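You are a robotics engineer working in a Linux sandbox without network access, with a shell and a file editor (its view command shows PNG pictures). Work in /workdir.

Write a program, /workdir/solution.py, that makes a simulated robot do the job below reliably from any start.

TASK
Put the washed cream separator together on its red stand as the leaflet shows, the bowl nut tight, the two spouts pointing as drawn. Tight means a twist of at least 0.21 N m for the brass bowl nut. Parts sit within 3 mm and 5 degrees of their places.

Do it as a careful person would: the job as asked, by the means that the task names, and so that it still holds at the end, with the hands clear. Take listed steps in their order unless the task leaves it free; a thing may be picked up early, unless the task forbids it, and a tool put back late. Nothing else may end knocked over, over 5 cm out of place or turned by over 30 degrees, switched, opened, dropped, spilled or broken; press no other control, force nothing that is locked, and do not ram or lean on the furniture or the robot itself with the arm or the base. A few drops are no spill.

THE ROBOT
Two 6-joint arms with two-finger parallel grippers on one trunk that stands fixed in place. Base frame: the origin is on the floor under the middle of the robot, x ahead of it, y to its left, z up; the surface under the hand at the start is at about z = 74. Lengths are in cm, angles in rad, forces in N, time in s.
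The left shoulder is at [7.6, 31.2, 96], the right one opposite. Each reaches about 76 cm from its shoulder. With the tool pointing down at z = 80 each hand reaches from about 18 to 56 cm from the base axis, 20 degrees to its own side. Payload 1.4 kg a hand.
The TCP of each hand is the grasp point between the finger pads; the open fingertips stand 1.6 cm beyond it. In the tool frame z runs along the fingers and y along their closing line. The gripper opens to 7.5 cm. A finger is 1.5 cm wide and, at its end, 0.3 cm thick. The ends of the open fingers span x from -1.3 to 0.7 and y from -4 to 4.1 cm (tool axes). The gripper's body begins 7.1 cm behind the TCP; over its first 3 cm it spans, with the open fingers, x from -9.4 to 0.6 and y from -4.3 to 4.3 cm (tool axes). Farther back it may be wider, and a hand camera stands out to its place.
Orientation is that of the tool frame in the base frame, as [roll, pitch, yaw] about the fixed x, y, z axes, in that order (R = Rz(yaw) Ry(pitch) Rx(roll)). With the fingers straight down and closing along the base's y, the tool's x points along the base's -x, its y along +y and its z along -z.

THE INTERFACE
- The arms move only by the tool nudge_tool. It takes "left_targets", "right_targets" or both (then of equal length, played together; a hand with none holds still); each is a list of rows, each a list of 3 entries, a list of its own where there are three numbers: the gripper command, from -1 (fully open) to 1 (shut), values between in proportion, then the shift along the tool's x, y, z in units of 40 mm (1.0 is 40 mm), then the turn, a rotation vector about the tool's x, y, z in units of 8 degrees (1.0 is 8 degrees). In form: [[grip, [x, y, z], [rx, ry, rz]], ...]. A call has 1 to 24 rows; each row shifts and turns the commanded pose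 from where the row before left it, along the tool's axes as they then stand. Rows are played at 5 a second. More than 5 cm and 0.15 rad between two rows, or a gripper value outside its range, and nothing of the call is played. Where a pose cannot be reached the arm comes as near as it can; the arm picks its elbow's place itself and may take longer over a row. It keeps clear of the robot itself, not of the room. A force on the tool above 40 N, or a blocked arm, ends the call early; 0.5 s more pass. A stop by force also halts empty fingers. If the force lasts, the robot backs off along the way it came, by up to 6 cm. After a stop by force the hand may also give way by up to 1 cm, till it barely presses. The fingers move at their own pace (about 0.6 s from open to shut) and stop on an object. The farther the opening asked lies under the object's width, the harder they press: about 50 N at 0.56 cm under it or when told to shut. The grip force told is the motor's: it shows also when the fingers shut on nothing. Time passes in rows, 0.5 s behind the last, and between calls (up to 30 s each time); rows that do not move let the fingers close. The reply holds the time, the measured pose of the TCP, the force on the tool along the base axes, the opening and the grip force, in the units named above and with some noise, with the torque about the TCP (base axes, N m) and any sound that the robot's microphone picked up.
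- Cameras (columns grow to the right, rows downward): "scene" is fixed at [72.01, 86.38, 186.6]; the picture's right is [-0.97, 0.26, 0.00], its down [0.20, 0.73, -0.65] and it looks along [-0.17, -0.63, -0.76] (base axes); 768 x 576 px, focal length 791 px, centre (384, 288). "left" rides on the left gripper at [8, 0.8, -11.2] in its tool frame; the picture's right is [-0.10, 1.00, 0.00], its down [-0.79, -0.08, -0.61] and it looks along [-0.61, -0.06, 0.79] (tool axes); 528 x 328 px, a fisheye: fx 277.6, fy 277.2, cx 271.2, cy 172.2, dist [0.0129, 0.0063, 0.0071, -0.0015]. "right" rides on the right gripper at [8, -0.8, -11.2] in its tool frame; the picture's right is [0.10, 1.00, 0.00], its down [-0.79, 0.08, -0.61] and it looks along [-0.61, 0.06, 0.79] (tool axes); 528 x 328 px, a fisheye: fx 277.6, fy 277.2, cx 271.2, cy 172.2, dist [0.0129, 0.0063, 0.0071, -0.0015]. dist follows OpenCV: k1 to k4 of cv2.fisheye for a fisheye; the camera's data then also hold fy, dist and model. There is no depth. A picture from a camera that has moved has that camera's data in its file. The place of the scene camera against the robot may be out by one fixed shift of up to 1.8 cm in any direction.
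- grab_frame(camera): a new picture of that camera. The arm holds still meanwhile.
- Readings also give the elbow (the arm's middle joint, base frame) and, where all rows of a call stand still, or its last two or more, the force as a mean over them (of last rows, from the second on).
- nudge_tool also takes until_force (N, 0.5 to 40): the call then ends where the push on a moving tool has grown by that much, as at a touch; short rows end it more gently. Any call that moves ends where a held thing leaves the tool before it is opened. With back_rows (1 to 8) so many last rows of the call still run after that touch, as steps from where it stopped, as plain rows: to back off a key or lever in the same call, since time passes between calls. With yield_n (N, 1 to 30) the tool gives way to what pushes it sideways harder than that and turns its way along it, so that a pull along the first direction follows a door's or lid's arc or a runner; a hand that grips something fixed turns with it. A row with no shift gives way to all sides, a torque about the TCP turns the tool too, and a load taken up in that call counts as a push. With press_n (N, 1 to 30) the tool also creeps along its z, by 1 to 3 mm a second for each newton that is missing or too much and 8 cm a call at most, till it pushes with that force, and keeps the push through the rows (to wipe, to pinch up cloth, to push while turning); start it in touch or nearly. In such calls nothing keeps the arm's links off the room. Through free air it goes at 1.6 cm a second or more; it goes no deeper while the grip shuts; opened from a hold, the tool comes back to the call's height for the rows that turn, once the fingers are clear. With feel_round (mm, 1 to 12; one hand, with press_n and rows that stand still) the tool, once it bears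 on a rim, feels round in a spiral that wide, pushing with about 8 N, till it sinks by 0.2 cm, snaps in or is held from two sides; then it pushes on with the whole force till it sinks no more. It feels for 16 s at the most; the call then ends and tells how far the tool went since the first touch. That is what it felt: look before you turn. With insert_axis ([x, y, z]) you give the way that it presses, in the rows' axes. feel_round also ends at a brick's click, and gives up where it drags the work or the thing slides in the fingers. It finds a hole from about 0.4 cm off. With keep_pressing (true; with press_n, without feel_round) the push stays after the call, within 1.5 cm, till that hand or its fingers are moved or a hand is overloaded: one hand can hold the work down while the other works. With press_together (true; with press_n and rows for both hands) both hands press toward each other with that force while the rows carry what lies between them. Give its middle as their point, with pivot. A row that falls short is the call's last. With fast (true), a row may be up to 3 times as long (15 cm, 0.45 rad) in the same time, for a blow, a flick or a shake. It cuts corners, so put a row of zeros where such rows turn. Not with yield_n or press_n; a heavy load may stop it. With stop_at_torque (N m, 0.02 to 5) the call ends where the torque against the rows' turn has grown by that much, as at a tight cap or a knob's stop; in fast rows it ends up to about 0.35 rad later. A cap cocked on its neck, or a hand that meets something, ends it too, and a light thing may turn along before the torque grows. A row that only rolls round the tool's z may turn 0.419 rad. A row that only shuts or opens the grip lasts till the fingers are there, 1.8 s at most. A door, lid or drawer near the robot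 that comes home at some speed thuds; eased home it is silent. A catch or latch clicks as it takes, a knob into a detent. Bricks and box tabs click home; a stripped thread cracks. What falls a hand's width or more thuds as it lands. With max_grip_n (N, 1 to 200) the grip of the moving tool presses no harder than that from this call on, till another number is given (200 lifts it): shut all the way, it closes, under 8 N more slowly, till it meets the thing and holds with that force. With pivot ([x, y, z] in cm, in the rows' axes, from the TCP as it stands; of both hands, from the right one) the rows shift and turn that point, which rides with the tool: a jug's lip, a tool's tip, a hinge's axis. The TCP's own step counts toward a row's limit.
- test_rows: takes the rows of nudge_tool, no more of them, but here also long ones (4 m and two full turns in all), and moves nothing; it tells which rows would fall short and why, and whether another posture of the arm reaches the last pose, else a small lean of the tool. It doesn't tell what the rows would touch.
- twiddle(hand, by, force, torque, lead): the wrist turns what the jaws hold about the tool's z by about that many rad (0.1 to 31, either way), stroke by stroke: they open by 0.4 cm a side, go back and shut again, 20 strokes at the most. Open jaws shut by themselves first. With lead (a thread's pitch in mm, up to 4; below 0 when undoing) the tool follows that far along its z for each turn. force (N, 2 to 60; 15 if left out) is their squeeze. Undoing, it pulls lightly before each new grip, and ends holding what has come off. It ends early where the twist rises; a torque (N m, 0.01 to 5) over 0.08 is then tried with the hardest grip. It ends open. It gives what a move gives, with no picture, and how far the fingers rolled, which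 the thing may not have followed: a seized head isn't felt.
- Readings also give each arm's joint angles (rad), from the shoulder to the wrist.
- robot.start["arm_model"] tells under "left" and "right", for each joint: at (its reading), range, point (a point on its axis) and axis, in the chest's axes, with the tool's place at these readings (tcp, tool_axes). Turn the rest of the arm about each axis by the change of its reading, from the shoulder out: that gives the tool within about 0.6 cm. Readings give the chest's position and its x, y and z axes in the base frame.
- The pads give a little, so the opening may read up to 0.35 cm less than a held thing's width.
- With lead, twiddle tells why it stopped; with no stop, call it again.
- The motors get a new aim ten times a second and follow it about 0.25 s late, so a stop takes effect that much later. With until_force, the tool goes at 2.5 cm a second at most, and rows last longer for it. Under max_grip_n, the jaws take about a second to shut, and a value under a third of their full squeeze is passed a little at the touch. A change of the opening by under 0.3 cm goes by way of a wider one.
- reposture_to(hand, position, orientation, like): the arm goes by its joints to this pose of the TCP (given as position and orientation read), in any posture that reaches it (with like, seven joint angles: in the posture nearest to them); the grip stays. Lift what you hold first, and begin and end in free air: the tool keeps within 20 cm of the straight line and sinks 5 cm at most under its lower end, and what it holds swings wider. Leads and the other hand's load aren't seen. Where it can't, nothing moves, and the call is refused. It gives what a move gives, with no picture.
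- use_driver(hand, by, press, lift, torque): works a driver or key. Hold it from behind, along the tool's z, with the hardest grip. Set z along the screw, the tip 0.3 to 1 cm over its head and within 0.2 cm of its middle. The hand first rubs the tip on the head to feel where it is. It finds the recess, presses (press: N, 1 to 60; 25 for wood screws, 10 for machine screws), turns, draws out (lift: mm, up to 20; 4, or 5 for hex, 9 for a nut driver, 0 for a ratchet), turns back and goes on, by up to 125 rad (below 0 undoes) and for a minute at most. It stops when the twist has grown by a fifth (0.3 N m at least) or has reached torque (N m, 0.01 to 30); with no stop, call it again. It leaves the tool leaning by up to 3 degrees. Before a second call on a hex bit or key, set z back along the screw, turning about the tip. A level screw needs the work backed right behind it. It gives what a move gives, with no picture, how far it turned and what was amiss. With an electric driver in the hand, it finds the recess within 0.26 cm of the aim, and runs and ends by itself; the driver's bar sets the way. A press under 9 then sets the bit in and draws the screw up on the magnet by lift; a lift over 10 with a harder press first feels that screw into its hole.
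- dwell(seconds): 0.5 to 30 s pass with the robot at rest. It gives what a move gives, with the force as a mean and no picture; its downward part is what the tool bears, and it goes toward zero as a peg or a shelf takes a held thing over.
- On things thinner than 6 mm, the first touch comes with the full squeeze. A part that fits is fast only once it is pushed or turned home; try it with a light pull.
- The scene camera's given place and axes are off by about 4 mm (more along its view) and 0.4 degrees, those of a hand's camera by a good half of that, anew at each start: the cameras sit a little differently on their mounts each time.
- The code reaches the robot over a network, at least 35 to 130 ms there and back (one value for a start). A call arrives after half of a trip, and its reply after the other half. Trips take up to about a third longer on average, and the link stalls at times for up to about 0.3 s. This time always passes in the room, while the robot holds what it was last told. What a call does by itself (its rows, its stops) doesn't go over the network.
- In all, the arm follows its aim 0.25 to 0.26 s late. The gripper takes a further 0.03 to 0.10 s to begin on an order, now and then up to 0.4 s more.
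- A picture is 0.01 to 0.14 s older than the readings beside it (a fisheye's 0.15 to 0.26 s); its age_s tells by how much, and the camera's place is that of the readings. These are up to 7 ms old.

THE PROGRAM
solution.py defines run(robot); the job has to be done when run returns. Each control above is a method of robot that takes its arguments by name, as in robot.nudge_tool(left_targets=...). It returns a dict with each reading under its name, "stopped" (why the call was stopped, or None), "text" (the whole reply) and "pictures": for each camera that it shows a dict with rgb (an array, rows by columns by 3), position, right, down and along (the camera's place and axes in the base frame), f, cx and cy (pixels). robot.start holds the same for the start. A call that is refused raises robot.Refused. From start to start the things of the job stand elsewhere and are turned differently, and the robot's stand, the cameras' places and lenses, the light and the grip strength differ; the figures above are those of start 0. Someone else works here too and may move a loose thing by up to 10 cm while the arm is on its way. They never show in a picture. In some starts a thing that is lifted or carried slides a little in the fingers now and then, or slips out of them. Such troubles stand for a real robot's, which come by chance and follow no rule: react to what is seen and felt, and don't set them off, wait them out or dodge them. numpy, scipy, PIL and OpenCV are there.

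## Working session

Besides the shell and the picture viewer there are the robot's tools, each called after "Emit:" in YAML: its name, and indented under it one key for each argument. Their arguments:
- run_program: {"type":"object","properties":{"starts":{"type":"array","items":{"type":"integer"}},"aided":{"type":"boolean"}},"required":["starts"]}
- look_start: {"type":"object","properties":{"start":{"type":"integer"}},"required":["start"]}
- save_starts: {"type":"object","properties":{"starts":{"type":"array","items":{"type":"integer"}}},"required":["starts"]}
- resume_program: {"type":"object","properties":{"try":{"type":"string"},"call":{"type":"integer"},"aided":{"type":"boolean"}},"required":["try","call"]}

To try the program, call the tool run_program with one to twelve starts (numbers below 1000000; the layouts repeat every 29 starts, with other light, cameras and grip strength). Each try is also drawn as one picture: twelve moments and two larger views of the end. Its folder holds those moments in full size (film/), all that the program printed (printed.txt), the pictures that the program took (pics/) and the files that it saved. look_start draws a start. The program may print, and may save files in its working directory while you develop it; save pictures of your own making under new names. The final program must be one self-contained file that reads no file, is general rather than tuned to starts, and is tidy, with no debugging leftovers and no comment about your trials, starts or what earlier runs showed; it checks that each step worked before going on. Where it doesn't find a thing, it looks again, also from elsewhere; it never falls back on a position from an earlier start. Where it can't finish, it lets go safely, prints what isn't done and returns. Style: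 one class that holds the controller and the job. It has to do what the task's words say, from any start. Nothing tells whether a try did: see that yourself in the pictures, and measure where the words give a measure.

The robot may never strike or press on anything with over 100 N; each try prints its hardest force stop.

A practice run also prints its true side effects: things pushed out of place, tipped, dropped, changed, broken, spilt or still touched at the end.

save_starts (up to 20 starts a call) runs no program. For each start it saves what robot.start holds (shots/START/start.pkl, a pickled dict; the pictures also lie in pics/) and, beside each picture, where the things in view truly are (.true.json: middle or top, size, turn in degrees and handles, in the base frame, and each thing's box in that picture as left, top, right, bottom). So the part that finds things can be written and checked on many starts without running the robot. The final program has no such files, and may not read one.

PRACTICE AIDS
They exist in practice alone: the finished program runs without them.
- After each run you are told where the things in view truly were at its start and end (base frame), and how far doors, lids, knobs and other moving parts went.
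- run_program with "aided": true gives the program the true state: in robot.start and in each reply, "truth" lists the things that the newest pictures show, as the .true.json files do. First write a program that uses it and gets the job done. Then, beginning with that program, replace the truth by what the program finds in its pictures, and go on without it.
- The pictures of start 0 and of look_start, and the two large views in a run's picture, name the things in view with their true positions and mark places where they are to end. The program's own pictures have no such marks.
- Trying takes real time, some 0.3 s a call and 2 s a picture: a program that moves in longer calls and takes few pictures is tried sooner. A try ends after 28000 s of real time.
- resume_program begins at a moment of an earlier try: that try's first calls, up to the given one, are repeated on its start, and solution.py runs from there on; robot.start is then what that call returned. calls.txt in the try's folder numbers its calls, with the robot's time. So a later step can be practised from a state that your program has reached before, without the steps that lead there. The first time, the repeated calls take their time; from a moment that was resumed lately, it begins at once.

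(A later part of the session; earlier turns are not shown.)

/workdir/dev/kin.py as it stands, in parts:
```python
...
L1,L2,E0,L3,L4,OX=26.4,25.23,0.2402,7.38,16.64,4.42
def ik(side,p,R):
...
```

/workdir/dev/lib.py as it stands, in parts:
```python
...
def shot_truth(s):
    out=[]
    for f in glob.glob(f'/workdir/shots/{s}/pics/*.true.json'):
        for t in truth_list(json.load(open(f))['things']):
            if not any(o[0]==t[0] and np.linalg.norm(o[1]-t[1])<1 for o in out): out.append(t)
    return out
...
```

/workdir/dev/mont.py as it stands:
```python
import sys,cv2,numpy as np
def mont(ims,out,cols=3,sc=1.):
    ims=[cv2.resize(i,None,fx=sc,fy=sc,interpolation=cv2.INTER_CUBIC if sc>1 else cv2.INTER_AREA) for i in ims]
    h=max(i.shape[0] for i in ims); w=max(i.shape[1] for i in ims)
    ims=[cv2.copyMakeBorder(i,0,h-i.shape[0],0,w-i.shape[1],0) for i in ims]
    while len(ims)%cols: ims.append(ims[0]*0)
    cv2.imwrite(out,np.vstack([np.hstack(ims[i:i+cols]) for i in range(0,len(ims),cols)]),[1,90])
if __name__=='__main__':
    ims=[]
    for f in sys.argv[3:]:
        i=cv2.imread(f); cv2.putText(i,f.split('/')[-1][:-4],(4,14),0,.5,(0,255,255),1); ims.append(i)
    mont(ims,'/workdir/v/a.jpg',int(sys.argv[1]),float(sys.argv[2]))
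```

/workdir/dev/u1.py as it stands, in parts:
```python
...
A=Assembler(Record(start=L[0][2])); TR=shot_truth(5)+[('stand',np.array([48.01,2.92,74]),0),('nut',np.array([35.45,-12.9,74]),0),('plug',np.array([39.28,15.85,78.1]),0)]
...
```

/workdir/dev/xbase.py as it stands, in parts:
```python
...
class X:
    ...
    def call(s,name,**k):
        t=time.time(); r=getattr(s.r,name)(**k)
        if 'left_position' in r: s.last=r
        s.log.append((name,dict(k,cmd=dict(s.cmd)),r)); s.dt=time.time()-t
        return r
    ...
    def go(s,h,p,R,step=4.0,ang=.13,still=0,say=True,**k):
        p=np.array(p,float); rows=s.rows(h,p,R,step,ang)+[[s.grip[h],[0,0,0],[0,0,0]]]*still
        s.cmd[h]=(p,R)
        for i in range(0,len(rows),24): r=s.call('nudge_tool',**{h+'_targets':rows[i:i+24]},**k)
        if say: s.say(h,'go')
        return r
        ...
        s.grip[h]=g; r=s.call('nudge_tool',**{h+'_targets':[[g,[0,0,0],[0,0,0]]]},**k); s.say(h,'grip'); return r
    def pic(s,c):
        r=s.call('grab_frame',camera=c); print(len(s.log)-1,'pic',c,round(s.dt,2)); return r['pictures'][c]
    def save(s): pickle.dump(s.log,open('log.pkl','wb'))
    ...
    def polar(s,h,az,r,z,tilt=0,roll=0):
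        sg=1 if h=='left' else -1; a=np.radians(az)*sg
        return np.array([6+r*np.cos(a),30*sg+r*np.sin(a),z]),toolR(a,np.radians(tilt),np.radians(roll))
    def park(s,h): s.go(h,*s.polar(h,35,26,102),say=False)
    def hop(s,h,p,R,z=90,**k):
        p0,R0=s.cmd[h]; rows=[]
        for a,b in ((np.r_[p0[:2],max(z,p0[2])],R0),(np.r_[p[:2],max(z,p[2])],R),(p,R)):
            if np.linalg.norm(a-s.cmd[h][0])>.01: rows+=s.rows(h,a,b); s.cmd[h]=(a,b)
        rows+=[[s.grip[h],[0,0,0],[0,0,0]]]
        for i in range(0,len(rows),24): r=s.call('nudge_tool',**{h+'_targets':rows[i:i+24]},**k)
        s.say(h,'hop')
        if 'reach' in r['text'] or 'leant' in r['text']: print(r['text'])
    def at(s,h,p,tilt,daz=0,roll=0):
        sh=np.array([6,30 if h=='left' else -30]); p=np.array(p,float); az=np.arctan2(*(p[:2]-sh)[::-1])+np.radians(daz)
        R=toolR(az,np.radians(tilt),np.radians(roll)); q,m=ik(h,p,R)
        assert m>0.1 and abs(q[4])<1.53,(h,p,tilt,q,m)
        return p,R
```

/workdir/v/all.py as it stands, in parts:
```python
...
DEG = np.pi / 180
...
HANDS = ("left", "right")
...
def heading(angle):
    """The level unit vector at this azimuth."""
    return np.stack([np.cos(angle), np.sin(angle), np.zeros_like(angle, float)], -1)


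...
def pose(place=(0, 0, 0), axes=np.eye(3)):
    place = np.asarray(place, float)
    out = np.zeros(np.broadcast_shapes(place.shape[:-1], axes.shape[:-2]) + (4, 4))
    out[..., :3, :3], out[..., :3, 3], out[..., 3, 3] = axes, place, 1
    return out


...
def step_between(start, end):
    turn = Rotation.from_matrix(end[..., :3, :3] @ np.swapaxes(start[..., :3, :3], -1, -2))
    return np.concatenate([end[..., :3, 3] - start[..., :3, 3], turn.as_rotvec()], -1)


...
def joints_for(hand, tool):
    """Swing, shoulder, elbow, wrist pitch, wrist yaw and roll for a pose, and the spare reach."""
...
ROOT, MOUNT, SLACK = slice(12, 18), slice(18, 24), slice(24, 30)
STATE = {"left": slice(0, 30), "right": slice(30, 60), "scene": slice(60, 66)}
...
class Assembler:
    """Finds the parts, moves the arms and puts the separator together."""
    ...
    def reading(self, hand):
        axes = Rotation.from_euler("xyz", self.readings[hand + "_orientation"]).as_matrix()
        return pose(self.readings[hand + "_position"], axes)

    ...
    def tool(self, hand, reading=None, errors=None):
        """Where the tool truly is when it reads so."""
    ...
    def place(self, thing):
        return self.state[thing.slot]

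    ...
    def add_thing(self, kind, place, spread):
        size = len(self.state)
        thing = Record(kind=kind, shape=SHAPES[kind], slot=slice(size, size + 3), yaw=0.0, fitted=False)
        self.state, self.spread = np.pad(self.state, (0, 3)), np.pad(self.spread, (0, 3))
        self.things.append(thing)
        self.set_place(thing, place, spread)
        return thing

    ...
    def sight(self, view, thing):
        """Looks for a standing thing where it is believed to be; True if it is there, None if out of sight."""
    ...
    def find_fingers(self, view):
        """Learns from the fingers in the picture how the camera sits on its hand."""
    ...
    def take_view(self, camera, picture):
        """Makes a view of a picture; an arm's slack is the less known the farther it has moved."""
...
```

```bash
cd /workdir/dev; cat > u6.py <<'EOF'
from lib import *
exec(open('u1.py').read().split("out=[];ims=[]")[0])
def proc(v,c):
    s=''
    for t in sorted(A.things,key=lambda t:(t.kind!='stand',np.linalg.norm(A.place(t)-v.pose[:3,3]))):
        if c!='scene' and np.linalg.norm(A.place(t)-v.pose[:3,3])>55: continue
        ok=A.sight(v,t); f=A.last_fit
        if ok is not None: s+=f" {t.kind[:2]}{'' if ok else '!'}{f.score*100:.0f}"
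    return s
for c,pic,rep,i in pics:
    if c=='right' or 42<i<80 or i in(23,25): continue
    A.readings=rep; v=A.take_view(c,pic); proc(v,c)
x0,P0=A.state.copy(),A.spread.copy()
for c,pic,rep,i in pics:
    if c!='left' or i>44: continue
    A.readings=rep; A.state,A.spread=x0.copy(),P0.copy(); A.state[24:30]=0; v=A.take_view(c,pic); T0=A.tool(c); sl=np.arange(24,30)
    for it in range(2):
        A.spread=P0.copy(); A.spread[sl,sl]+=np.r_[[1.]*3,[2*DEG]*3]**2; s=proc(v,c)
    d=step_between(T0,A.tool(c)); print(i,rep['time_s'],joints_for(c,A.reading(c))[0],d[:3],d[3:]/DEG,s[:40],rep['left_wrist_force'])
EOF
python u6.py; sed -n 18,32p ../runs/005_start5/calls.txt | cut -c1-200
```

```text
left 0.7599353791324729 [-0.05  0.21  0.18 -0.    0.    0.  ]
right 0.8085682553355542 [ 0.03 -0.05  0.14 -0.   -0.    0.  ]
3 5.2 [-0.57  0.69  1.06  0.96  0.   -0.01] [0.03 0.01 0.04] [0.25 0.05 0.21]  st48 nu65 wh72 ho44 ba56 ch56 fl68 ye66 [0.5, -1.7, 1.2]
5 6.8 [-0.57  0.52  1.49  0.44  0.   -0.01] [ 0.01  0.04 -0.01] [0.15 0.02 0.17]  st52 nu71 ho48 ba53 ch57 fl65 ye65 [5.3, -2.9, -0.6]
7 8.3 [-0.57  0.42  1.74  0.09 -0.   -0.01] [-0.04 -0.05  0.04] [0.15 0.   0.04]  st59 ho47 ba51 ch57 fl65 ye71 [4.0, -2.3, -1.5]
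9 10.1 [-0.64  0.53  1.41  0.56  0.31 -0.4 ] [ 0.05 -0.06  0.07] [ 0.14 -0.04  0.1 ]  st57 ba46 ho43 wh65 ch61 fl64 [-3.6, 3.1, 0.9]
11 12.6 [-0.5   0.54  1.4   0.57 -0.31  0.4 ] [ 0.03 -0.06  0.02] [ 0.18 -0.06  0.11]  st58 ho57 ho49 nu68 ba42 ch56 fl61 ye59 [-4.8, 2.3, 0.8]
13 14.4 [-0.57  0.37  1.43  0.56 -0.   -0.  ] [ 0.01 -0.05 -0.02] [ 0.07 -0.07 -0.  ]  ba54 ch55 fl69 ye68 [-0.2, 0.9, -1.6]
15 15.9 [-0.57  0.5   1.47  0.48  0.    0.  ] [ 0.02 -0.05  0.08] [ 0.19 -0.08  0.08]  st57 nu67 ho44 ba54 ch59 fl68 ye61 [-0.5, 0.4, 1.0]
17 17.7 [-0.61  0.49  1.49  0.47  0.03  0.4 ] [0.09 0.05 0.09] [0.06 0.1  0.15]  st51 ho50 ho54 nu68 ba52 ch55 fl62 ye62 [-0.8, 0.9, 1.5]
19 20.4 [-0.44  0.99  0.74  0.81  0.11 -0.15] [ 0.02  0.03 -0.  ] [ 0.06 -0.04  0.  ]  st70 ho46 ch62 ta53 [1.8, 0.2, 0.8]
21 23.0 [-0.1   0.78  1.03  0.98  0.   -0.01] [-0.03  0.08 -0.05] [ 0.1  -0.24  0.19]  st45 wh56 ho42 ch53 [0.3, -0.7, 0.8]
23 25.1 [-0.11  1.03  0.4   1.71  0.   -0.  ] [ 1.13 -0.02  1.57] [-0.47 -3.78  0.12]  st51 wh64 ho42 ch55 [9.8, -1.1, 1.5]
25 28.0 [-0.06  0.5   1.66  0.22 -0.15  0.15] [-1.46 -0.02 -1.45] [0.36 2.08 0.05]  st41 wh56 ho37 ch57 [-3.6, 0.9, 1.1]
27 30.4 [-0.4   0.04  1.99  0.51 -0.01  0.  ] [ 0.02 -0.05  0.08] [ 0.05  0.   -0.08]  st46 pl56 ri70 ho51 wh64 nu70 ho43 ba42 [0.4, -0.2, 2.1]
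29 32.7 [-0.18  0.39  1.72  0.86  0.   -0.01] [-0.    0.09 -0.04] [-0.06 -0.2   0.11]  st48 si72 si63 si77 pl64 si73 ri63 wh63 [-1.1, -0.4, 2.5]
31 35.2 [ 0.09  0.1   2.22  0.2   0.   -0.  ] [-0.03 -0.08 -0.03] [-0.02 -0.31 -0.07]  st38 br67 si76 si80 si64 pl60 wh55 ho40 [0.6, -0.3, 2.1]
33 37.6 [-0.24  0.03  2.17  0.68  0.   -0.  ] [ 0.03  0.06 -0.03] [-0.12 -0.   -0.05]  st51 br58 si75 si57 si74 si75 si76 pl84 [1.0, -0.1, 1.7]
35 39.7 [-0.23 -0.29  2.58  0.16 -0.01  0.  ] [-0.01  0.04 -0.09] [-0.19  0.05 -0.06]  st53 si77 br64 si50 si68 si71 pl64 si73 [2.6, -0.3, -1.2]
37 42.5 [-0.75  0.38  1.88  0.52  0.   -0.  ] [-0.06 -0.03 -0.07] [-0.19 -0.04 -0.19]  st43 ri53 pl78 ho57 ba52 ho44 [-1.1, -1.0, 2.5]
39 44.6 [-0.75  0.2   2.25 -0.01 -0.   -0.01] [-0.06 -0.01  0.  ] [-0.11 -0.   -0.02]  st42 ri58 pl66 ho54 ba50 ho47 ch50 ye62 [-0.3, 0.0, 2.1]
43 49.4 [-0.57  0.48  1.43  0.55 -0.01  0.  ] [ 0.02 -0.04  0.03] [0.24 0.13 0.12]  st60 nu64 ho49 ba53 ch57 fl66 ye65 [3.8, -2.3, -0.7]
18 20.4 s nudge_tool
19 20.4 s grab_frame
20 23.0 s nudge_tool
21 23.1 s grab_frame
22 25.1 s nudge_tool
23 25.2 s grab_frame
24 28.0 s nudge_tool
25 28.1 s grab_frame
26 30.4 s nudge_tool
27 30.5 s grab_frame
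28 32.7 s nudge_tool
29 32.8 s grab_frame
30 35.2 s nudge_tool
31 35.2 s grab_frame
32 37.6 s nudge_tool
```

```bash
cd /workdir/dev; cat > e4.py <<'EOF'
def run(robot):
    x=X(robot); h='left'
    try:
        x.park('right')
        for p,t,da,ro in [((48,3,88),40,0,0),((55,25,85),20,0,0),((51,25,89),0,0,0),((55,25,85),45,-10,0),((55,25,85),45,0,0),((51,25,89),0,0,0),((51,25,89),4,0,0),((55,25,85),45,-10,0)]:
            x.hop(h,*x.at(h,p,t,da,ro)); x.pic(h); x.call('dwell',seconds=1.); x.pic(h)
    finally: x.save()
EOF
cat kin.py xbase.py e4.py | sed 's/^    def pic(s,c):/    def pic(s,c):/; s/print(len(s.log)-1,.pic.,c,round(s.dt,2)); //' > ../solution.py; echo ok
```

```text
ok
```

Emit:
run_program:
  starts: [5]
  aided: true

```text
start 5: the program ran to its end; ended at 35 s after 33 calls; force stops 0; side effects: none; picture: runs/007_start5/film.png
truly, at the start (base frame, cm): bowl base middle [48.2, -12.8, 78.4], turned 62.0 degrees; black sealing ring middle [31.8, 5.8, 75.6], turned -80.0 degrees; disc holder middle [32.8, -5.8, 76.3], turned 18.0 degrees; silver disc middle [30.4, 40.9, 77.7], turned -89.0 degrees; silver disc middle [30.5, 32.5, 77.7], turned -89.0 degrees; silver disc middle [30.9, 15.7, 77.7], turned -89.0 degrees; silver disc middle [38.8, 41.1, 77.7], turned -89.0 degrees; silver disc middle [38.9, 32.7, 77.7], turned -89.0 degrees; silver disc middle [39.1, 24.3, 77.7], turned -89.0 degrees; brass disc middle [30.7, 24.1, 78.2], turned -89.0 degrees; bowl hood middle [60.6, 5.4, 77.0], turned -150.0 degrees; white milk spout middle [54.9, 28.0, 77.3], turned 89.0 degrees; yellow cream spout middle [38.1, -32.6, 76.0], turned 10.0 degrees; blue float chamber middle [62.6, -13.6, 75.8], turned 77.0 degrees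; orange float middle [52.9, -26.3, 75.0], turned -127.0 degrees; milk tank middle [70.0, -33.3, 78.2], turned -8.0 degrees
truly, at the end (base frame, cm): bowl base middle [48.2, -12.8, 78.4], turned 62.0 degrees; black sealing ring middle [31.8, 5.8, 75.6], turned -80.0 degrees; disc holder middle [32.8, -5.8, 76.3], turned 18.0 degrees; silver disc middle [30.4, 40.9, 77.7], turned -89.0 degrees; silver disc middle [30.5, 32.5, 77.7], turned -89.0 degrees; silver disc middle [30.9, 15.7, 77.7], turned -89.0 degrees; silver disc middle [38.8, 41.1, 77.7], turned -89.0 degrees; silver disc middle [38.9, 32.7, 77.7], turned -89.0 degrees; silver disc middle [39.1, 24.3, 77.7], turned -89.0 degrees; brass disc middle [30.7, 24.1, 78.2], turned -89.0 degrees; bowl hood middle [60.6, 5.4, 77.0], turned -150.0 degrees; white milk spout middle [54.9, 28.0, 77.3], turned 89.0 degrees; yellow cream spout middle [38.1, -32.6, 76.0], turned 10.0 degrees; blue float chamber middle [62.6, -13.6, 75.8], turned 77.0 degrees; orange float middle [52.9, -26.3, 75.0], turned -127.0 degrees; milk tank middle [70.0, -33.3, 78.2], turned -8.0 degrees
2 hop left t 5.2 cmd [48.  3. 88.] err [-0.1   0.26  0.35] [-0.1  0.   0.5] F [-0.1, -1.1, 2.0] T [0.05, 0.09, 0.02] w 7.5 0.0 stop None pics [] 1.61
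6 hop left t 9.5 cmd [55. 25. 85.] err [-0.02  0.02  0.06] [-0.2 -0.1  0.2] F [-5.7, 0.8, 0.1] T [0.05, 0.0, 0.03] w 7.5 0.1 stop None pics [] 1.52
10 hop left t 13.2 cmd [51. 25. 89.] err [-0.14  0.13 -0.11] [0.2 0.7 0.1] F [10.4, -1.2, 0.5] T [0.01, 0.06, -0.01] w 7.5 0.1 stop None pics [] 1.1
14 hop left t 17.7 cmd [55. 25. 85.] err [-0.44  0.04 -0.42] [-0.2  0.6  0.4] F [-4.1, -0.6, 0.5] T [0.03, 0.09, 0.04] w 7.5 0.1 stop None pics [] 1.35
18 hop left t 21.0 cmd [55. 25. 85.] err [-0.08  0.05  0.07] [-0.   0.  -0.4] F [0.9, -0.2, 1.8] T [0.0, 0.06, -0.06] w 7.5 0.0 stop None pics [] 0.9
22 hop left t 25.6 cmd [51. 25. 89.] err [-0.29  0.15 -0.01] [ 0.1  0.4 -0.1] F [9.6, -1.6, 1.6] T [0.06, 0.04, -0.01] w 7.5 0.1 stop None pics [] 1.4
26 hop left t 28.5 cmd [51. 25. 89.] err [0.33 0.03 0.34] [-0.2 -1.4 -0.2] F [-10.2, 1.6, -1.8] T [-0.01, -0.07, -0.04] w 7.5 0.1 stop None pics [] 0.69
30 hop left t 32.9 cmd [55. 25. 85.] err [-0.08  0.19  0.13] [-0.1  0.3  0.4] F [0.2, 0.1, 2.0] T [0.0, 0.07, 0.02] w 7.5 0.0 stop None pics [] 1.26
```

```bash
cd /workdir/dev; python - <<'EOF'
s=open('u6.py').read()
s=s.replace("x0,P0=A.state.copy(),A.spread.copy()\n","""x0,P0=A.state.copy(),A.spread.copy()
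L=pickle.load(open('../runs/007_start5/log.pkl','rb')); pics=[]
for i,(n,k,r) in enumerate(L):
    if 'left_position' in r: last=r
    if n=='grab_frame': pics.append((k['camera'],r['pictures'][k['camera']],last,i))
""")
open('u7.py','w').write(s)
EOF
python u7.py | cut -c1-150
```

```text
left 0.7599353791324729 [-0.05  0.21  0.18 -0.    0.    0.  ]
right 0.8085682553355542 [ 0.03 -0.05  0.14 -0.   -0.    0.  ]
3 5.2 [-0.57  0.49  1.48  0.48  0.   -0.01] [0.09 0.03 0.11] [ 0.21 -0.01  0.26]  st56 nu67 ho44 ba54 ch56 fl69 ye63 [-0.1, -1.1, 2.0]
5 6.8 [-0.57  0.49  1.48  0.48  0.   -0.01] [0.07 0.03 0.08] [ 0.22 -0.08  0.26]  st57 nu68 ho45 ba54 ch57 fl70 ye63 [-0.1, 0.0, 2.3]
7 9.5 [-0.1   0.78  1.02  0.99 -0.   -0.  ] [-0.27 -0.54 -0.25] [ 0.3  -0.45  1.6 ]  st39 wh!22 ho39 ch46 [-5.7, 0.8, 0.1]
9 11.1 [-0.1   0.78  1.02  0.99 -0.   -0.  ] [-0.16 -0.52 -0.37] [ 0.01 -0.3   1.36]  st38 wh!23 ho38 ch49 [-6.1, 0.9, -0.1]
11 13.2 [-0.11  1.05  0.38  1.73  0.   -0.  ] [ 1.3  -0.08  1.81] [-0.64 -4.19  0.25]  st38 wh59 ho45 ch55 [10.4, -1.2, 0.5]
13 14.8 [-0.11  1.05  0.38  1.73  0.    0.  ] [-0.69  0.19 -0.27] [ 0.09 -0.07  0.21]  st50 pl70 wh62 ho43 ch53 [9.8, -0.6, 0.3]
15 17.7 [-0.06  0.5   1.68  0.2  -0.15  0.14] [-1.93 -0.   -1.88] [0.38 2.78 0.14]  st44 wh56 ho35 ch55 [-4.1, -0.6, 0.5]
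17 19.3 [-0.06  0.5   1.67  0.2  -0.15  0.14] [ 0.02 -0.09  0.03] [ 0.06  0.01 -0.02]  st44 wh54 ho40 ch52 [-5.2, 0.6, 0.3]
19 21.0 [-0.1   0.49  1.68  0.19 -0.01  0.01] [-0.07 -0.03  0.11] [ 0.38 -0.33  0.19]  st40 wh48 ho41 ch52 [0.9, -0.2, 1.8]
21 22.6 [-0.1   0.49  1.68  0.19 -0.01  0.01] [-0.02 -0.06  0.05] [ 0.27 -0.32  0.14]  st41 wh52 ho38 ch53 [-0.1, 0.4, 2.0]
23 25.6 [-0.11  1.03  0.42  1.71  0.    0.  ] [ 1.42 -0.12  1.97] [-0.61 -4.46  0.07]  st51 wh62 ho43 ch56 [9.6, -1.6, 1.6]
25 27.3 [-0.11  1.03  0.42  1.7   0.    0.  ] [-0.55  0.13 -0.24] [ 0.06 -0.07  0.1 ]  st51 pl71 wh61 ho41 ch54 [9.6, -1.3, 1.1]
27 28.5 [-0.11  0.89  0.64  1.52 -0.    0.  ] [-1.64  0.27 -1.23] [0.34 1.92 0.35]  st49 pl71 wh62 ho44 ch55 [-10.2, 1.6, -1.8]
29 30.3 [-0.11  0.9   0.64  1.53 -0.    0.  ] [-0.18  0.13 -0.11] [-0.13 -0.1   0.11]  st50 wh61 ho41 ch54 [-10.0, 1.1, -2.0]
31 32.9 [-0.06  0.49  1.66  0.22 -0.15  0.15] [ 0.04 -0.08  0.05] [ 0.08 -0.03 -0.03]  st46 wh54 ho37 ch52 [0.2, 0.1, 2.0]
33 34.6 [-0.06  0.49  1.66  0.22 -0.15  0.15] [ 0.04 -0.08  0.05] [ 0.07 -0.   -0.01]  st45 wh54 ho40 ch51 [-0.5, -0.2, 1.8]
```

```bash
cd /workdir/dev; cat > e4.py <<'EOF'
def run(robot):
    import cv2
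    x=X(robot); h='left'
    def series(c,n,box):
        P=[x.pic(c) for i in range(n)]; x.call('dwell',seconds=1.); P.append(x.pic(c)); g=[cv2.cvtColor(p['rgb'],cv2.COLOR_RGB2GRAY).astype(np.float32)[box] for p in P]
        if c=='scene': print(c,[int((cv2.GaussianBlur(abs(a-g[-1]),(0,0),1)>15).sum()) for a in g[:-1]])
        else: print(c,[np.round(cv2.phaseCorrelate(a,g[-1])[0],1).tolist() for a in g[:-1]],[p['age_s'] for p in P])
    try:
        x.park('right'); B=np.s_[0:130,150:400]
        x.hop(h,*x.at(h,(55,25,85),20)); 
        for c in ('left','scene'):
            x.hop(h,*x.at(h,(51,25,89),0)); series(c,4,B if c=='left' else np.s_[:,:])
            x.hop(h,*x.at(h,(55,25,85),45,-10)); series(c,4,B if c=='left' else np.s_[:,:])
        x.go(h,*x.at(h,(66,25,90),36),still=1); series('left',3,B); print(x.last['left_joint angles'])
        x.go(h,*x.at(h,(66,25,86),36),still=1); series('left',3,B); print(x.last['left_joint angles'])
        x.go(h,*x.at(h,(60,25,90),36),still=1); series('left',3,B); print(x.last['left_joint angles'])
    finally: x.save()
EOF
cat kin.py xbase.py e4.py | sed 's/print(len(s.log)-1,.pic.,c,round(s.dt,2)); //' > ../solution.py; echo ok
```

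```text
ok
```

Emit:
run_program:
  starts: [5]

```text
start 5: the program ran to its end; ended at 33 s after 48 calls; force stops 0; side effects: none; picture: runs/008_start5/film.png
truly, at the start (base frame, cm): bowl base middle [48.2, -12.8, 78.4], turned 62.0 degrees; black sealing ring middle [31.8, 5.8, 75.6], turned -80.0 degrees; disc holder middle [32.8, -5.8, 76.3], turned 18.0 degrees; silver disc middle [30.4, 40.9, 77.7], turned -89.0 degrees; silver disc middle [30.5, 32.5, 77.7], turned -89.0 degrees; silver disc middle [30.9, 15.7, 77.7], turned -89.0 degrees; silver disc middle [38.8, 41.1, 77.7], turned -89.0 degrees; silver disc middle [38.9, 32.7, 77.7], turned -89.0 degrees; silver disc middle [39.1, 24.3, 77.7], turned -89.0 degrees; brass disc middle [30.7, 24.1, 78.2], turned -89.0 degrees; bowl hood middle [60.6, 5.4, 77.0], turned -150.0 degrees; white milk spout middle [54.9, 28.0, 77.3], turned 89.0 degrees; yellow cream spout middle [38.1, -32.6, 76.0], turned 10.0 degrees; blue float chamber middle [62.6, -13.6, 75.8], turned 77.0 degrees; orange float middle [52.9, -26.3, 75.0], turned -127.0 degrees; milk tank middle [70.0, -33.3, 78.2], turned -8.0 degrees
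truly, at the end (base frame, cm): bowl base middle [48.2, -12.8, 78.4], turned 62.0 degrees; black sealing ring middle [31.8, 5.8, 75.6], turned -80.0 degrees; disc holder middle [32.8, -5.8, 76.3], turned 18.0 degrees; silver disc middle [30.4, 40.9, 77.7], turned -89.0 degrees; silver disc middle [30.5, 32.5, 77.7], turned -89.0 degrees; silver disc middle [30.9, 15.7, 77.7], turned -89.0 degrees; silver disc middle [38.8, 41.1, 77.7], turned -89.0 degrees; silver disc middle [38.9, 32.7, 77.7], turned -89.0 degrees; silver disc middle [39.1, 24.3, 77.7], turned -89.0 degrees; brass disc middle [30.7, 24.1, 78.2], turned -89.0 degrees; bowl hood middle [60.6, 5.4, 77.0], turned -150.0 degrees; white milk spout middle [54.9, 28.0, 77.3], turned 89.0 degrees; yellow cream spout middle [38.1, -32.6, 76.0], turned 10.0 degrees; blue float chamber middle [62.6, -13.6, 75.8], turned 77.0 degrees; orange float middle [52.9, -26.3, 75.0], turned -127.0 degrees; milk tank middle [70.0, -33.3, 78.2], turned -8.0 degrees
2 hop left t 5.4 cmd [55. 25. 85.] err [0.01 0.16 0.08] [ 0.1 -0.   0.7] F [-1.2, -0.7, 1.7] T [0.02, 0.06, 0.03] w 7.5 0.0 stop None pics [] 1.86
3 hop left t 7.4 cmd [51. 25. 89.] err [-0.13  0.15  0.02] [0.2 0.1 0.5] F [8.3, -1.0, 1.8] T [0.03, 0.04, 0.01] w 7.5 0.2 stop None pics [] 1.34
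left [[4.9, 35.7], [4.4, 32.7], [3.9, 28.2], [3.6, 25.0]] [0.206, 0.209, 0.189, 0.203, 0.21]
10 hop left t 12.2 cmd [55. 25. 85.] err [-0.36  0.15 -0.3 ] [-0.   0.7  0.6] F [-4.3, 0.8, 0.9] T [0.0, 0.06, 0.04] w 7.5 0.0 stop None pics [] 1.4
left [[-1.3, -21.8], [0.7, -18.1], [0.6, -14.1], [-0.3, 0.4]] [0.217, 0.197, 0.187, 0.191, 0.188]
17 hop left t 16.9 cmd [51. 25. 89.] err [-0.31 -0.04 -0.08] [-0.1  0.8 -0.3] F [9.7, -0.5, 1.3] T [-0.04, 0.05, -0.01] w 7.5 0.1 stop None pics [] 1.49
scene [23875, 22656, 21077, 19122]
24 hop left t 21.8 cmd [55. 25. 85.] err [-0.36  0.02 -0.13] [0.  0.6 0.4] F [-3.3, -0.1, 0.6] T [0.0, 0.08, 0.02] w 7.5 0.0 stop None pics [] 1.43
scene [21120, 19017, 16529, 14653]
31 go left t 25.5 cmd [66. 25. 90.] err [-0.56 -0.12 -0.63] [ 0.2  1.9 -0.2] F [13.4, -0.7, 1.1] T [-0.01, 0.05, -0.03] w 7.5 0.1 stop None pics [] 1.12
left [[8.5, 40.6], [7.8, 40.7], [7.8, 42.3]] [0.201, 0.204, 0.184, 0.201]
[0.086, 1.028, 0.0, 0.689, 0.812, 1.573, -0.002]
37 go left t 28.4 cmd [66. 25. 86.] err [-0.18 -0.22  0.09] [ 0.1  0.4 -0.2] F [-9.8, 1.8, -0.3] T [0.0, -0.01, -0.07] w 7.5 0.1 stop None pics [] 0.67
left [[-1.3, -9.0], [0.0, 0.3], [0.0, 0.4]] [0.185, 0.202, 0.205, 0.212]
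[0.087, 1.019, 0.0, 0.853, 0.642, 1.573, 0.0]
43 go left t 31.6 cmd [60. 25. 90.] err [ 0.03 -0.09 -0.38] [ 0.1  0.2 -0.1] F [-2.5, -0.5, -2.0] T [0.0, -0.07, 0.02] w 7.5 0.2 stop None pics [] 0.8
left [[-3.7, -18.3], [-3.3, -14.8], [-1.6, -9.8]] [0.196, 0.209, 0.189, 0.206]
[0.094, 0.698, 0.0, 1.29, 0.524, 1.573, 0.002]
```

```bash
cd /workdir/dev; cat > e4.py <<'EOF'
def run(robot):
    x=X(robot); x.say=lambda *a:None
    try:
        x.park('right')
        for h in ('left','right'):
            for az,r,z,t in ((-20,30,96,0),(-35,34,94,25),(0,32,94,20),(-20,42,92,40),(-20,36,92,5)):
                x.hop(h,*x.polar(h,az,r,z,t)); x.call('dwell',seconds=1.); x.pic(h)
            for e in (1.1,.9,.75,.6,.5,.4,.3,.2,.12,.05):
                rs=np.arange(30,60,.01); r=rs[np.argmax([ik(h,*x.polar(h,-20,r,90,14))[0][3]-E0<e for r in rs])]-.01
                x.go(h,*x.polar(h,-20,r,90,14),step=1); x.call('dwell',seconds=3.); x.pic(h); print(h,e,round(r,1),x.last[h+'_joint angles'][3],x.last[h+'_wrist_force'][0],end='|')
            x.hop(h,*x.polar(h,-20,40,96,14),z=96); x.hop(h,*x.polar(h,0,30,98),z=98); x.park(h)
    finally: x.save()
EOF
cat kin.py xbase.py e4.py | sed 's/print(len(s.log)-1,.pic.,c,round(s.dt,2)); //' > ../solution.py; echo ok
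```

```text
ok
```

Emit:
run_program:
  starts: [5,20]
  aided: true

```text
start 5: the program ran to its end; ended at 156 s after 97 calls; force stops 0; side effects: none; picture: runs/009_start5/film.png
truly, at the start (base frame, cm): bowl base middle [48.2, -12.8, 78.4], turned 62.0 degrees; black sealing ring middle [31.8, 5.8, 75.6], turned -80.0 degrees; disc holder middle [32.8, -5.8, 76.3], turned 18.0 degrees; silver disc middle [30.4, 40.9, 77.7], turned -89.0 degrees; silver disc middle [30.5, 32.5, 77.7], turned -89.0 degrees; silver disc middle [30.9, 15.7, 77.7], turned -89.0 degrees; silver disc middle [38.8, 41.1, 77.7], turned -89.0 degrees; silver disc middle [38.9, 32.7, 77.7], turned -89.0 degrees; silver disc middle [39.1, 24.3, 77.7], turned -89.0 degrees; brass disc middle [30.7, 24.1, 78.2], turned -89.0 degrees; bowl hood middle [60.6, 5.4, 77.0], turned -150.0 degrees; white milk spout middle [54.9, 28.0, 77.3], turned 89.0 degrees; yellow cream spout middle [38.1, -32.6, 76.0], turned 10.0 degrees; blue float chamber middle [62.6, -13.6, 75.8], turned 77.0 degrees; orange float middle [52.9, -26.3, 75.0], turned -127.0 degrees; milk tank middle [70.0, -33.3, 78.2], turned -8.0 degrees
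truly, at the end (base frame, cm): bowl base middle [48.2, -12.8, 78.4], turned 62.0 degrees; black sealing ring middle [31.8, 5.8, 75.6], turned -80.0 degrees; disc holder middle [32.8, -5.8, 76.3], turned 18.0 degrees; silver disc middle [30.4, 40.9, 77.7], turned -89.0 degrees; silver disc middle [30.5, 32.5, 77.7], turned -89.0 degrees; silver disc middle [30.9, 15.7, 77.7], turned -89.0 degrees; silver disc middle [38.8, 41.1, 77.7], turned -89.0 degrees; silver disc middle [38.9, 32.7, 77.7], turned -89.0 degrees; silver disc middle [39.1, 24.3, 77.7], turned -89.0 degrees; brass disc middle [30.7, 24.1, 78.2], turned -89.0 degrees; bowl hood middle [60.6, 5.4, 77.0], turned -150.0 degrees; white milk spout middle [54.9, 28.0, 77.3], turned 89.0 degrees; yellow cream spout middle [38.1, -32.6, 76.0], turned 10.0 degrees; blue float chamber middle [62.6, -13.6, 75.8], turned 77.0 degrees; orange float middle [52.9, -26.3, 75.0], turned -127.0 degrees; milk tank middle [70.0, -33.3, 78.2], turned -8.0 degrees
_wrist_force: [0.6, -0.4, -0.2]
right_ft_torque: [-0.01, 0.0, -0.01]
right_width: 7.51
right_grip_force: 0.0
right_joint angles: [-0.618, 0.127, 0.0, 1.539, 1.471, 1.573, -0.007]
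right_elbow: [10.05, -33.11, 122.01]
left joints allow a turn about the tool's z of: [2.094, -2.094]
chest position: [-0.01, 0.0, 95.99]
chest axes: [[1.0, 0.0, 0.0], [0.0, 1.0, 0.0], [0.0, 0.0, 1.0]]
right 1.1 43.5 1.36 -0.8|right 0.9 46.2 1.168 -4.9|right 0.75 47.9 1.028 0.1|right 0.6 49.3 0.89 -5.5|right 0.5 50.1 0.822 -6.2|right 0.4 50.7 0.709 -6.3|right 0.3 51.2 0.639 -5.9|right 0.2 51.5 0.574 -5.4|right 0.12 51.7 0.52 -5.6|right 0.05 51.8 0.483 -5.4|time_s: 154.0
left_position: [51.32, 29.96, 92.92]
left_orientation: [-3.0, 0.232, -2.866]
left_wrist_force: [-1.1, -0.7, -0.2]
left_ft_torque: [0.02, -0.02, -0.02]
left_width: 7.5
left_grip_force: 0.1
left_joint angles: [-0.052, 0.656, 0.0, 1.147, 1.08, 1.484, 0.218]
left_elbow: [24.22, 30.85, 117.13]
right_position: [54.6, -12.5, 90.8]
right_orientation: [-3.138, 0.255, -2.796]
right_wrist_force: [-1.7, -0.9, 0.0]
right_ft_torque: [0.03, -0.06, -0.03]
right_width: 7.51
right_grip_force: 0.0
right_joint angles: [0.347, 1.138, 0.0, 0.347, 1.403, 1.574, 0.0]
right_elbow: [30.43, -21.39, 106.92]
right hand out of reach, approached as far as the arm can: row 1 (row 1: the arm can't take that pose from this posture; short by 1.9 cm and 0.0 rad)
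right joints allow a turn about the tool's z of: [2.094, -2.094]
chest position: [-0.01, 0.0, 95.99]
chest axes: [[1.0, 0.0, 0.0], [0.0, 1.0, 0.0], [0.0, 0.0, 1.0]]
stops so far: 1
time_s: 154.8
left_position: [51.32, 29.96, 92.92]
left_orientation: [-3.0, 0.232, -2.866]
left_wrist_force: [-1.0, -0.4, 0.8]
left_ft_torque: [0.0, -0.02, -0.01]
left_width: 7.5
left_grip_force: 0.0
left_joint angles: [-0.052, 0.656, 0.0, 1.147, 1.08, 1.484, 0.218]
left_elbow: [24.22, 30.85, 117.13]
right_position: [54.43, -12.58, 91.03]
right_orientation: [-3.138, 0.251, -2.796]
right_wrist_force: [0.9, 1.0, 0.4]
right_ft_torque: [0.02, -0.01, 0.0]
right_width: 7.51
right_grip_force: 0.2
right_joint angles: [0.346, 1.141, 0.0, 0.328, 1.421, 1.574, 0.0]
right_elbow: [30.52, -21.12, 107.12]
right hand out of reach, approached as far as the arm can: row 1 (row 1: the arm can't take that pose from this posture; short by 1.7 cm and 0.0 rad)
right joints allow a turn about the tool's z of: [2.094, -2.094]
chest position: [-0.01, 0.0, 95.99]
chest axes: [[1.0, 0.0, 0.0], [0.0, 1.0, 0.0], [0.0, 0.0, 1.0]]
stops so far: 1

start 20: the program ran to its end; ended at 162 s after 97 calls; force stops 3, the hardest at 40 N; side effects: none; picture: runs/009_start20/film.png
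truly, at the start (base frame, cm): bowl base middle [52.8, 16.1, 78.4], turned -102.0 degrees; black sealing ring middle [30.7, -1.0, 75.6], turned -98.0 degrees; disc holder middle [45.4, -17.7, 76.3], turned -9.0 degrees; silver disc middle [32.7, 41.0, 77.7], turned -90.0 degrees; silver disc middle [32.7, 32.6, 77.7], turned -90.0 degrees; silver disc middle [32.8, 15.8, 77.7], turned -90.0 degrees; silver disc middle [41.1, 41.0, 77.7], turned -90.0 degrees; silver disc middle [41.1, 32.6, 77.7], turned -90.0 degrees; silver disc middle [41.1, 24.2, 77.7], turned -90.0 degrees; brass disc middle [32.7, 24.2, 78.2], turned -90.0 degrees; bowl hood middle [65.0, 9.7, 77.0], turned 56.0 degrees; white milk spout middle [57.7, 31.0, 77.3], turned 83.0 degrees; yellow cream spout middle [35.0, -38.3, 76.0], turned 116.0 degrees; blue float chamber middle [61.4, -11.2, 75.8], turned 162.0 degrees; orange float middle [58.0, 0.6, 75.0], turned 84.0 degrees; milk tank middle [77.8, -32.7, 78.2], turned -44.0 degrees
truly, at the end (base frame, cm): bowl base middle [52.8, 16.1, 78.4], turned -102.0 degrees; black sealing ring middle [30.7, -1.0, 75.6], turned -98.0 degrees; disc holder middle [45.4, -17.7, 76.3], turned -9.0 degrees; silver disc middle [32.7, 41.0, 77.7], turned -90.0 degrees; silver disc middle [32.7, 32.6, 77.7], turned -90.0 degrees; silver disc middle [32.8, 15.8, 77.7], turned -90.0 degrees; silver disc middle [41.1, 41.0, 77.7], turned -90.0 degrees; silver disc middle [41.1, 32.6, 77.7], turned -90.0 degrees; silver disc middle [41.1, 24.2, 77.7], turned -90.0 degrees; brass disc middle [32.7, 24.2, 78.2], turned -90.0 degrees; bowl hood middle [65.0, 9.7, 77.0], turned 56.0 degrees; white milk spout middle [57.7, 31.0, 77.3], turned 83.0 degrees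; yellow cream spout middle [35.0, -38.3, 76.0], turned 116.0 degrees; blue float chamber middle [61.4, -11.2, 75.8], turned 162.0 degrees; orange float middle [58.0, 0.6, 75.0], turned 84.0 degrees; milk tank middle [77.8, -32.7, 78.2], turned -44.0 degrees
tool's z of: [2.094, -2.094]
chest position: [0.02, -0.0, 96.01]
chest axes: [[1.0, 0.0, 0.0], [0.0, 1.0, 0.0], [0.0, 0.0, 1.0]]
stops so far: 2, the hardest at 40 N
stopped in row 2 (left hand): the force on the tool passed its limit at 40 N (the readings are from after the stop); the commanded pose is now the measured one
right 1.1 43.5 1.335 2.0|right 0.9 46.2 1.141 -4.8|right 0.75 47.9 0.995 -5.1|right 0.6 49.3 0.846 -6.0|right 0.5 50.1 0.744 -6.2|right 0.4 50.7 0.646 -6.5|right 0.3 51.2 0.522 -5.1|right 0.2 51.5 0.41 -4.4|right 0.12 51.7 0.365 -2.8|right 0.05 51.8 0.323 -2.0|time_s: 159.4
left_position: [51.84, 29.21, 87.76]
left_orientation: [-2.998, 0.204, -2.867]
left_wrist_force: [0.8, 0.0, -0.4]
left_ft_torque: [-0.01, 0.02, -0.04]
left_width: 7.5
left_grip_force: 0.0
left_joint angles: [-0.038, 0.726, 0.0, 1.236, 0.948, 1.478, 0.232]
left_elbow: [25.32, 30.56, 115.75]
right_position: [54.83, -12.54, 89.91]
right_orientation: [-3.135, 0.248, -2.793]
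right_wrist_force: [1.0, 0.7, 0.0]
right_ft_torque: [-0.01, -0.05, 0.02]
right_width: 7.48
right_grip_force: 0.0
right_joint angles: [0.346, 1.168, 0.0, 0.323, 1.403, 1.576, -0.003]
right_elbow: [30.59, -20.91, 106.26]
right hand out of reach, approached as far as the arm can: row 1 (row 1: the arm can't take that pose from this posture; short by 2.8 cm and 0.0 rad)
right joints allow a turn about the tool's z of: [0.349, -0.175]
chest position: [0.02, -0.0, 96.01]
chest axes: [[1.0, 0.0, 0.0], [0.0, 1.0, 0.0], [0.0, 0.0, 1.0]]
stops so far: 3, the hardest at 40 N
time_s: 160.2
left_position: [51.86, 29.22, 87.76]
left_orientation: [-2.997, 0.206, -2.867]
left_wrist_force: [2.5, 0.2, 1.0]
left_ft_torque: [0.0, 0.06, -0.03]
left_width: 7.5
left_grip_force: 0.0
left_joint angles: [-0.038, 0.726, 0.0, 1.236, 0.946, 1.478, 0.232]
left_elbow: [25.32, 30.56, 115.75]
right_position: [54.71, -12.66, 90.15]
right_orientation: [-3.135, 0.244, -2.794]
right_wrist_force: [1.9, 1.4, -1.7]
right_ft_torque: [0.02, -0.02, 0.05]
right_width: 7.48
right_grip_force: 0.1
right_joint angles: [0.344, 1.168, 0.0, 0.314, 1.415, 1.576, -0.003]
right_elbow: [30.66, -21.13, 106.64]
right hand out of reach, approached as far as the arm can: row 1 (row 1: the arm can't take that pose from this posture; short by 1.7 cm and 0.0 rad)
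right joints allow a turn about the tool's z of: [0.175, -0.175]
chest position: [0.02, -0.0, 96.01]
chest axes: [[1.0, 0.0, 0.0], [0.0, 1.0, 0.0], [0.0, 0.0, 1.0]]
stops so far: 3, the hardest at 40 N
```

```bash
cd /workdir/dev; cat > u8.py <<'EOF'
from lib import *
for run,s0 in (('009_start5',5),('009_start20',20)):
  L=pickle.load(open(f'../runs/{run}/log.pkl','rb')); A=Assembler(Record(start=L[0][2]))
  for k,p,a in shot_truth(s0): A.add_thing(k,p,[.04,.04,.03])
  def proc(v):
    s=''
    for t in sorted(A.things,key=lambda t:(-t.shape.radius,np.linalg.norm(A.place(t)-v.pose[:3,3]))):
        if np.linalg.norm(A.place(t)-v.pose[:3,3])>55: continue
        ok=A.sight(v,t); f=A.last_fit
        if ok is not None: s+=f" {t.kind[:2]}{'' if ok else '!'}{f.score*100:.0f}"
    return s
  for h in HANDS:
    v=A.take_view(h,L[0][2]['pictures'][h]); A.find_fingers(v); P0=A.spread.copy(); proc(v); A.spread=P0; proc(v)
  cnt={'left':0,'right':0}; note=''
  for i,(n,k,r) in enumerate(L):
    if 'left_position' in r: A.readings=r
    if n=='nudge_tool':
        cmd=k['cmd']; note+=''.join(' ['+l[:75]+']' for l in r['text'].split('\n') if 'reach' in l or 'stopped in' in l)
    if n=='grab_frame':
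        c=k['camera']; cnt[c]+=1; v=A.take_view(c,r['pictures'][c])
        if cnt[c]<=6: proc(v); note=''; continue
        x0,P0=A.state.copy(),A.spread.copy(); T0=A.tool(c); sl=np.arange(len(x0))[STATE[c]][SLACK]
        for it in range(2):
            A.spread=P0.copy(); A.spread[sl,sl]+=np.r_[[1.]*3,[.7*DEG]*3]**2; s=proc(v)
        d=step_between(T0,A.tool(c)); q=joints_for(c,A.reading(c))[0]; qt=joints_for(c,A.tool(c))[0]; out=heading(q[0])
        print(c[0],'e_cmd %.2f read %.2f true %.2f'%(joints_for(c,pose(cmd[c][0],cmd[c][1]))[0][2],q[2],qt[2]),'lag %.2f'%((A.reading(c)[:3,3]-cmd[c][0])@out),'res',np.array([d[:3]@out,d[2]]),(d[3:]/DEG).round(1),'root',x0[STATE[c]][12:15].round(1),s[:20],A.readings[c+'_wrist_force'][0],note); note=''; A.state,A.spread=x0,P0
EOF
python u8.py
```

```text
l e_cmd 0.90 read 0.91 true 1.05 lag 0.05 res [0.   0.08] [0.1 0.2 0.1] root [-2.3 -0.2  0. ]  wh64 ch54 ba47 ho44 -4.3 
l e_cmd 0.75 read 0.76 true 0.93 lag -0.01 res [0.   0.04] [0.1 0.2 0. ] root [-2.3 -0.2  0. ]  wh63 ch52 ba49 ho43 -4.0 
l e_cmd 0.60 read 0.59 true 0.80 lag 0.16 res [-0.04  0.  ] [ 0.   0.3 -0. ] root [-2.3 -0.2  0. ]  wh65 ch53 ba48 ho43 -4.9 
l e_cmd 0.50 read 0.50 true 0.75 lag 0.13 res [-0.11 -0.04] [-0.   0.3 -0.1] root [-2.3 -0.2  0. ]  wh65 ch51 ba48 ho44 0.8 
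l e_cmd 0.40 read 0.43 true 0.71 lag -0.01 res [-0.22 -0.1 ] [-0.   0.3 -0.1] root [-2.3 -0.2  0. ]  wh67 ch52 ba46 ho42 1.2 
l e_cmd 0.30 read 0.33 true 0.69 lag -0.23 res [-0.51 -0.24] [ 0.   0.4 -0.1] root [-2.3 -0.2  0. ]  wh65 ch53 ba48 ho45 5.0 
l e_cmd 0.20 read 0.26 true 0.70 lag -0.33 res [-0.8  -0.38] [ 0.1  0.4 -0.1] root [-2.3 -0.2  0. ]  wh64 ch53 ba46 ho43 7.5 
l e_cmd 0.12 read 0.19 true 0.72 lag -0.30 res [-1.19 -0.51] [ 0.1  0.4 -0. ] root [-2.3 -0.2  0. ]  wh64 ch54 ba43 ho43 6.9 
l e_cmd 0.06 read 0.11 true 0.77 lag -0.20 res [-1.82 -0.72] [0.1 0.4 0. ] root [-2.3 -0.2  0. ]  wh63 ch55 ba45 ho45 5.7 
r e_cmd 0.90 read 0.92 true 0.92 lag -0.01 res [0.07 0.03] [-0.   0.2  0.1] root [-0.1  0.3 -0. ]  ta47 ch64 wh60 ba69 -4.9 
r e_cmd 0.75 read 0.79 true 0.78 lag -0.16 res [ 0.07 -0.  ] [-0.   0.2  0.1] root [-0.1  0.3 -0. ]  ta47 ch64 wh60 ba72 0.1 
r e_cmd 0.60 read 0.65 true 0.64 lag -0.11 res [ 0.04 -0.02] [ 0.   0.1 -0. ] root [-0.1  0.3 -0. ]  ta47 ch64 wh61 ba69 -5.5 
r e_cmd 0.50 read 0.58 true 0.58 lag -0.28 res [ 0.05 -0.06] [0.1 0.  0.1] root [-0.1  0.3 -0. ]  ta46 ch66 wh60 ba70 -6.2 
r e_cmd 0.40 read 0.46 true 0.46 lag -0.08 res [ 0.07 -0.05] [0.1 0.  0. ] root [-0.1  0.3 -0. ]  ta46 ch65 wh59 ba71 -6.3 
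r e_cmd 0.30 read 0.39 true 0.37 lag -0.16 res [ 0.09 -0.02] [0.  0.2 0.1] root [-0.1  0.3 -0. ]  ta45 ch65 wh60 ba66 -5.9 
r e_cmd 0.20 read 0.34 true 0.31 lag -0.20 res [ 0.09 -0.01] [0.  0.2 0. ] root [-0.1  0.3 -0. ]  ta45 ch65 wh63 ba73 -5.4 
r e_cmd 0.12 read 0.28 true 0.24 lag -0.15 res [ 0.1  -0.02] [ 0.   0.2 -0. ] root [-0.1  0.3 -0. ]  ta45 ch67 wh63 ho47 -5.6 
r e_cmd 0.06 read 0.24 true 0.19 lag -0.09 res [ 0.1  -0.04] [ 0.   0.2 -0. ] root [-0.1  0.3 -0. ]  ta45 ch66 wh61 ho48 -5.4 
l e_cmd 0.90 read 0.91 true 0.78 lag 0.07 res [-0.06 -0.02] [0.1 0.  0.1] root [ 2.2  0.6 -0.4]  wh64 ch44 ba60 ri63 -5.4 
l e_cmd 0.75 read 0.77 true 0.61 lag 0.03 res [-0.1  -0.06] [ 0.1 -0.   0.1] root [ 2.2  0.6 -0.4]  wh63 ch53 ba65 ho41 -5.3 
l e_cmd 0.60 read 0.62 true 0.44 lag 0.06 res [-0.24 -0.09] [ 0.1 -0.1  0.2] root [ 2.2  0.6 -0.4]  wh63 ch55 ba63 ho43 -6.7 
l e_cmd 0.50 read 0.51 true 0.29 lag 0.14 res [-0.38 -0.12] [ 0.1 -0.1  0.1] root [ 2.2  0.6 -0.4]  wh62 ch56 ba63 ho40 -6.5 
l e_cmd 0.40 read 0.42 true 0.17 lag 0.06 res [-0.56 -0.19] [ 0.1 -0.   0.1] root [ 2.2  0.6 -0.4]  wh62 ch54 ba66 ho41 -5.7 
l e_cmd 0.30 read 0.32 true 0.15 lag 0.07 res [-0.96 -0.32] [ 0.1 -0.1  0.1] root [ 2.2  0.6 -0.4]  wh62 ch54 ba67 ho40 -7.8 
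l e_cmd 0.20 read 0.24 true 0.26 lag 1.51 res [-1.37 -0.48] [ 0.1 -0.5  0.2] root [ 2.2  0.6 -0.4]  wh62 ch53 ba63 ho38 -8.0 
l e_cmd 0.12 read 0.25 true 0.23 lag 1.28 res [-1.57 -0.51] [0.2 0.1 0.1] root [ 2.2  0.6 -0.4]  wh61 ch55 ba68 ho38 7.7  [stopped in row 1 (left hand): the force on the tool passed its limit at 40 ]
l e_cmd 0.06 read 0.24 true 0.22 lag 1.29 res [-1.57 -0.47] [0.2 0.1 0.1] root [ 2.2  0.6 -0.4]  wh62 ch56 ba66 ho37 -2.4 
r e_cmd 0.90 read 0.90 true 0.88 lag 0.20 res [0.11 0.17] [-0.1  0.3 -0.1] root [ 0.1 -0.2  0.1]  ta51 ch62 ba26 fl67 -4.8 
r e_cmd 0.75 read 0.76 true 0.75 lag 0.15 res [0.05 0.11] [-0.   0.1 -0.1] root [ 0.1 -0.2  0.1]  ta51 ch62 wh62 ba28 -5.1 
r e_cmd 0.60 read 0.60 true 0.59 lag 0.14 res [0.04 0.14] [-0.   0.1 -0.1] root [ 0.1 -0.2  0.1]  ta51 ch64 wh59 ba32 -6.0 
r e_cmd 0.50 read 0.49 true 0.48 lag 0.18 res [0.04 0.08] [ 0.   0.  -0.1] root [ 0.1 -0.2  0.1]  ta50 ch63 wh63 ba32 -6.2 
r e_cmd 0.40 read 0.40 true 0.38 lag 0.18 res [0.04 0.1 ] [-0.   0.1 -0. ] root [ 0.1 -0.2  0.1]  ta50 ch63 wh62 ba33 -6.5 
r e_cmd 0.30 read 0.27 true 0.25 lag 0.28 res [0.04 0.08] [-0.  0. -0.] root [ 0.1 -0.2  0.1]  ta50 ch64 wh63 ba36 -5.1 
r e_cmd 0.20 read 0.15 true 0.06 lag 0.28 res [0.03 0.11] [-0.   0.1 -0.1] root [ 0.1 -0.2  0.1]  ta48 ch64 wh64 ba35 -4.4 
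r e_cmd 0.12 read 0.12 true 0.00 lag 0.20 res [0.03 0.07] [ 0.   0.1 -0.1] root [ 0.1 -0.2  0.1]  ta49 ch65 wh63 ba36 -2.8 
r e_cmd 0.06 read 0.08 true 0.00 lag 0.20 res [0.  0.1] [-0.   0.1 -0. ] root [ 0.1 -0.2  0.1]  ta50 ch65 wh64 ba35 -2.0 
```

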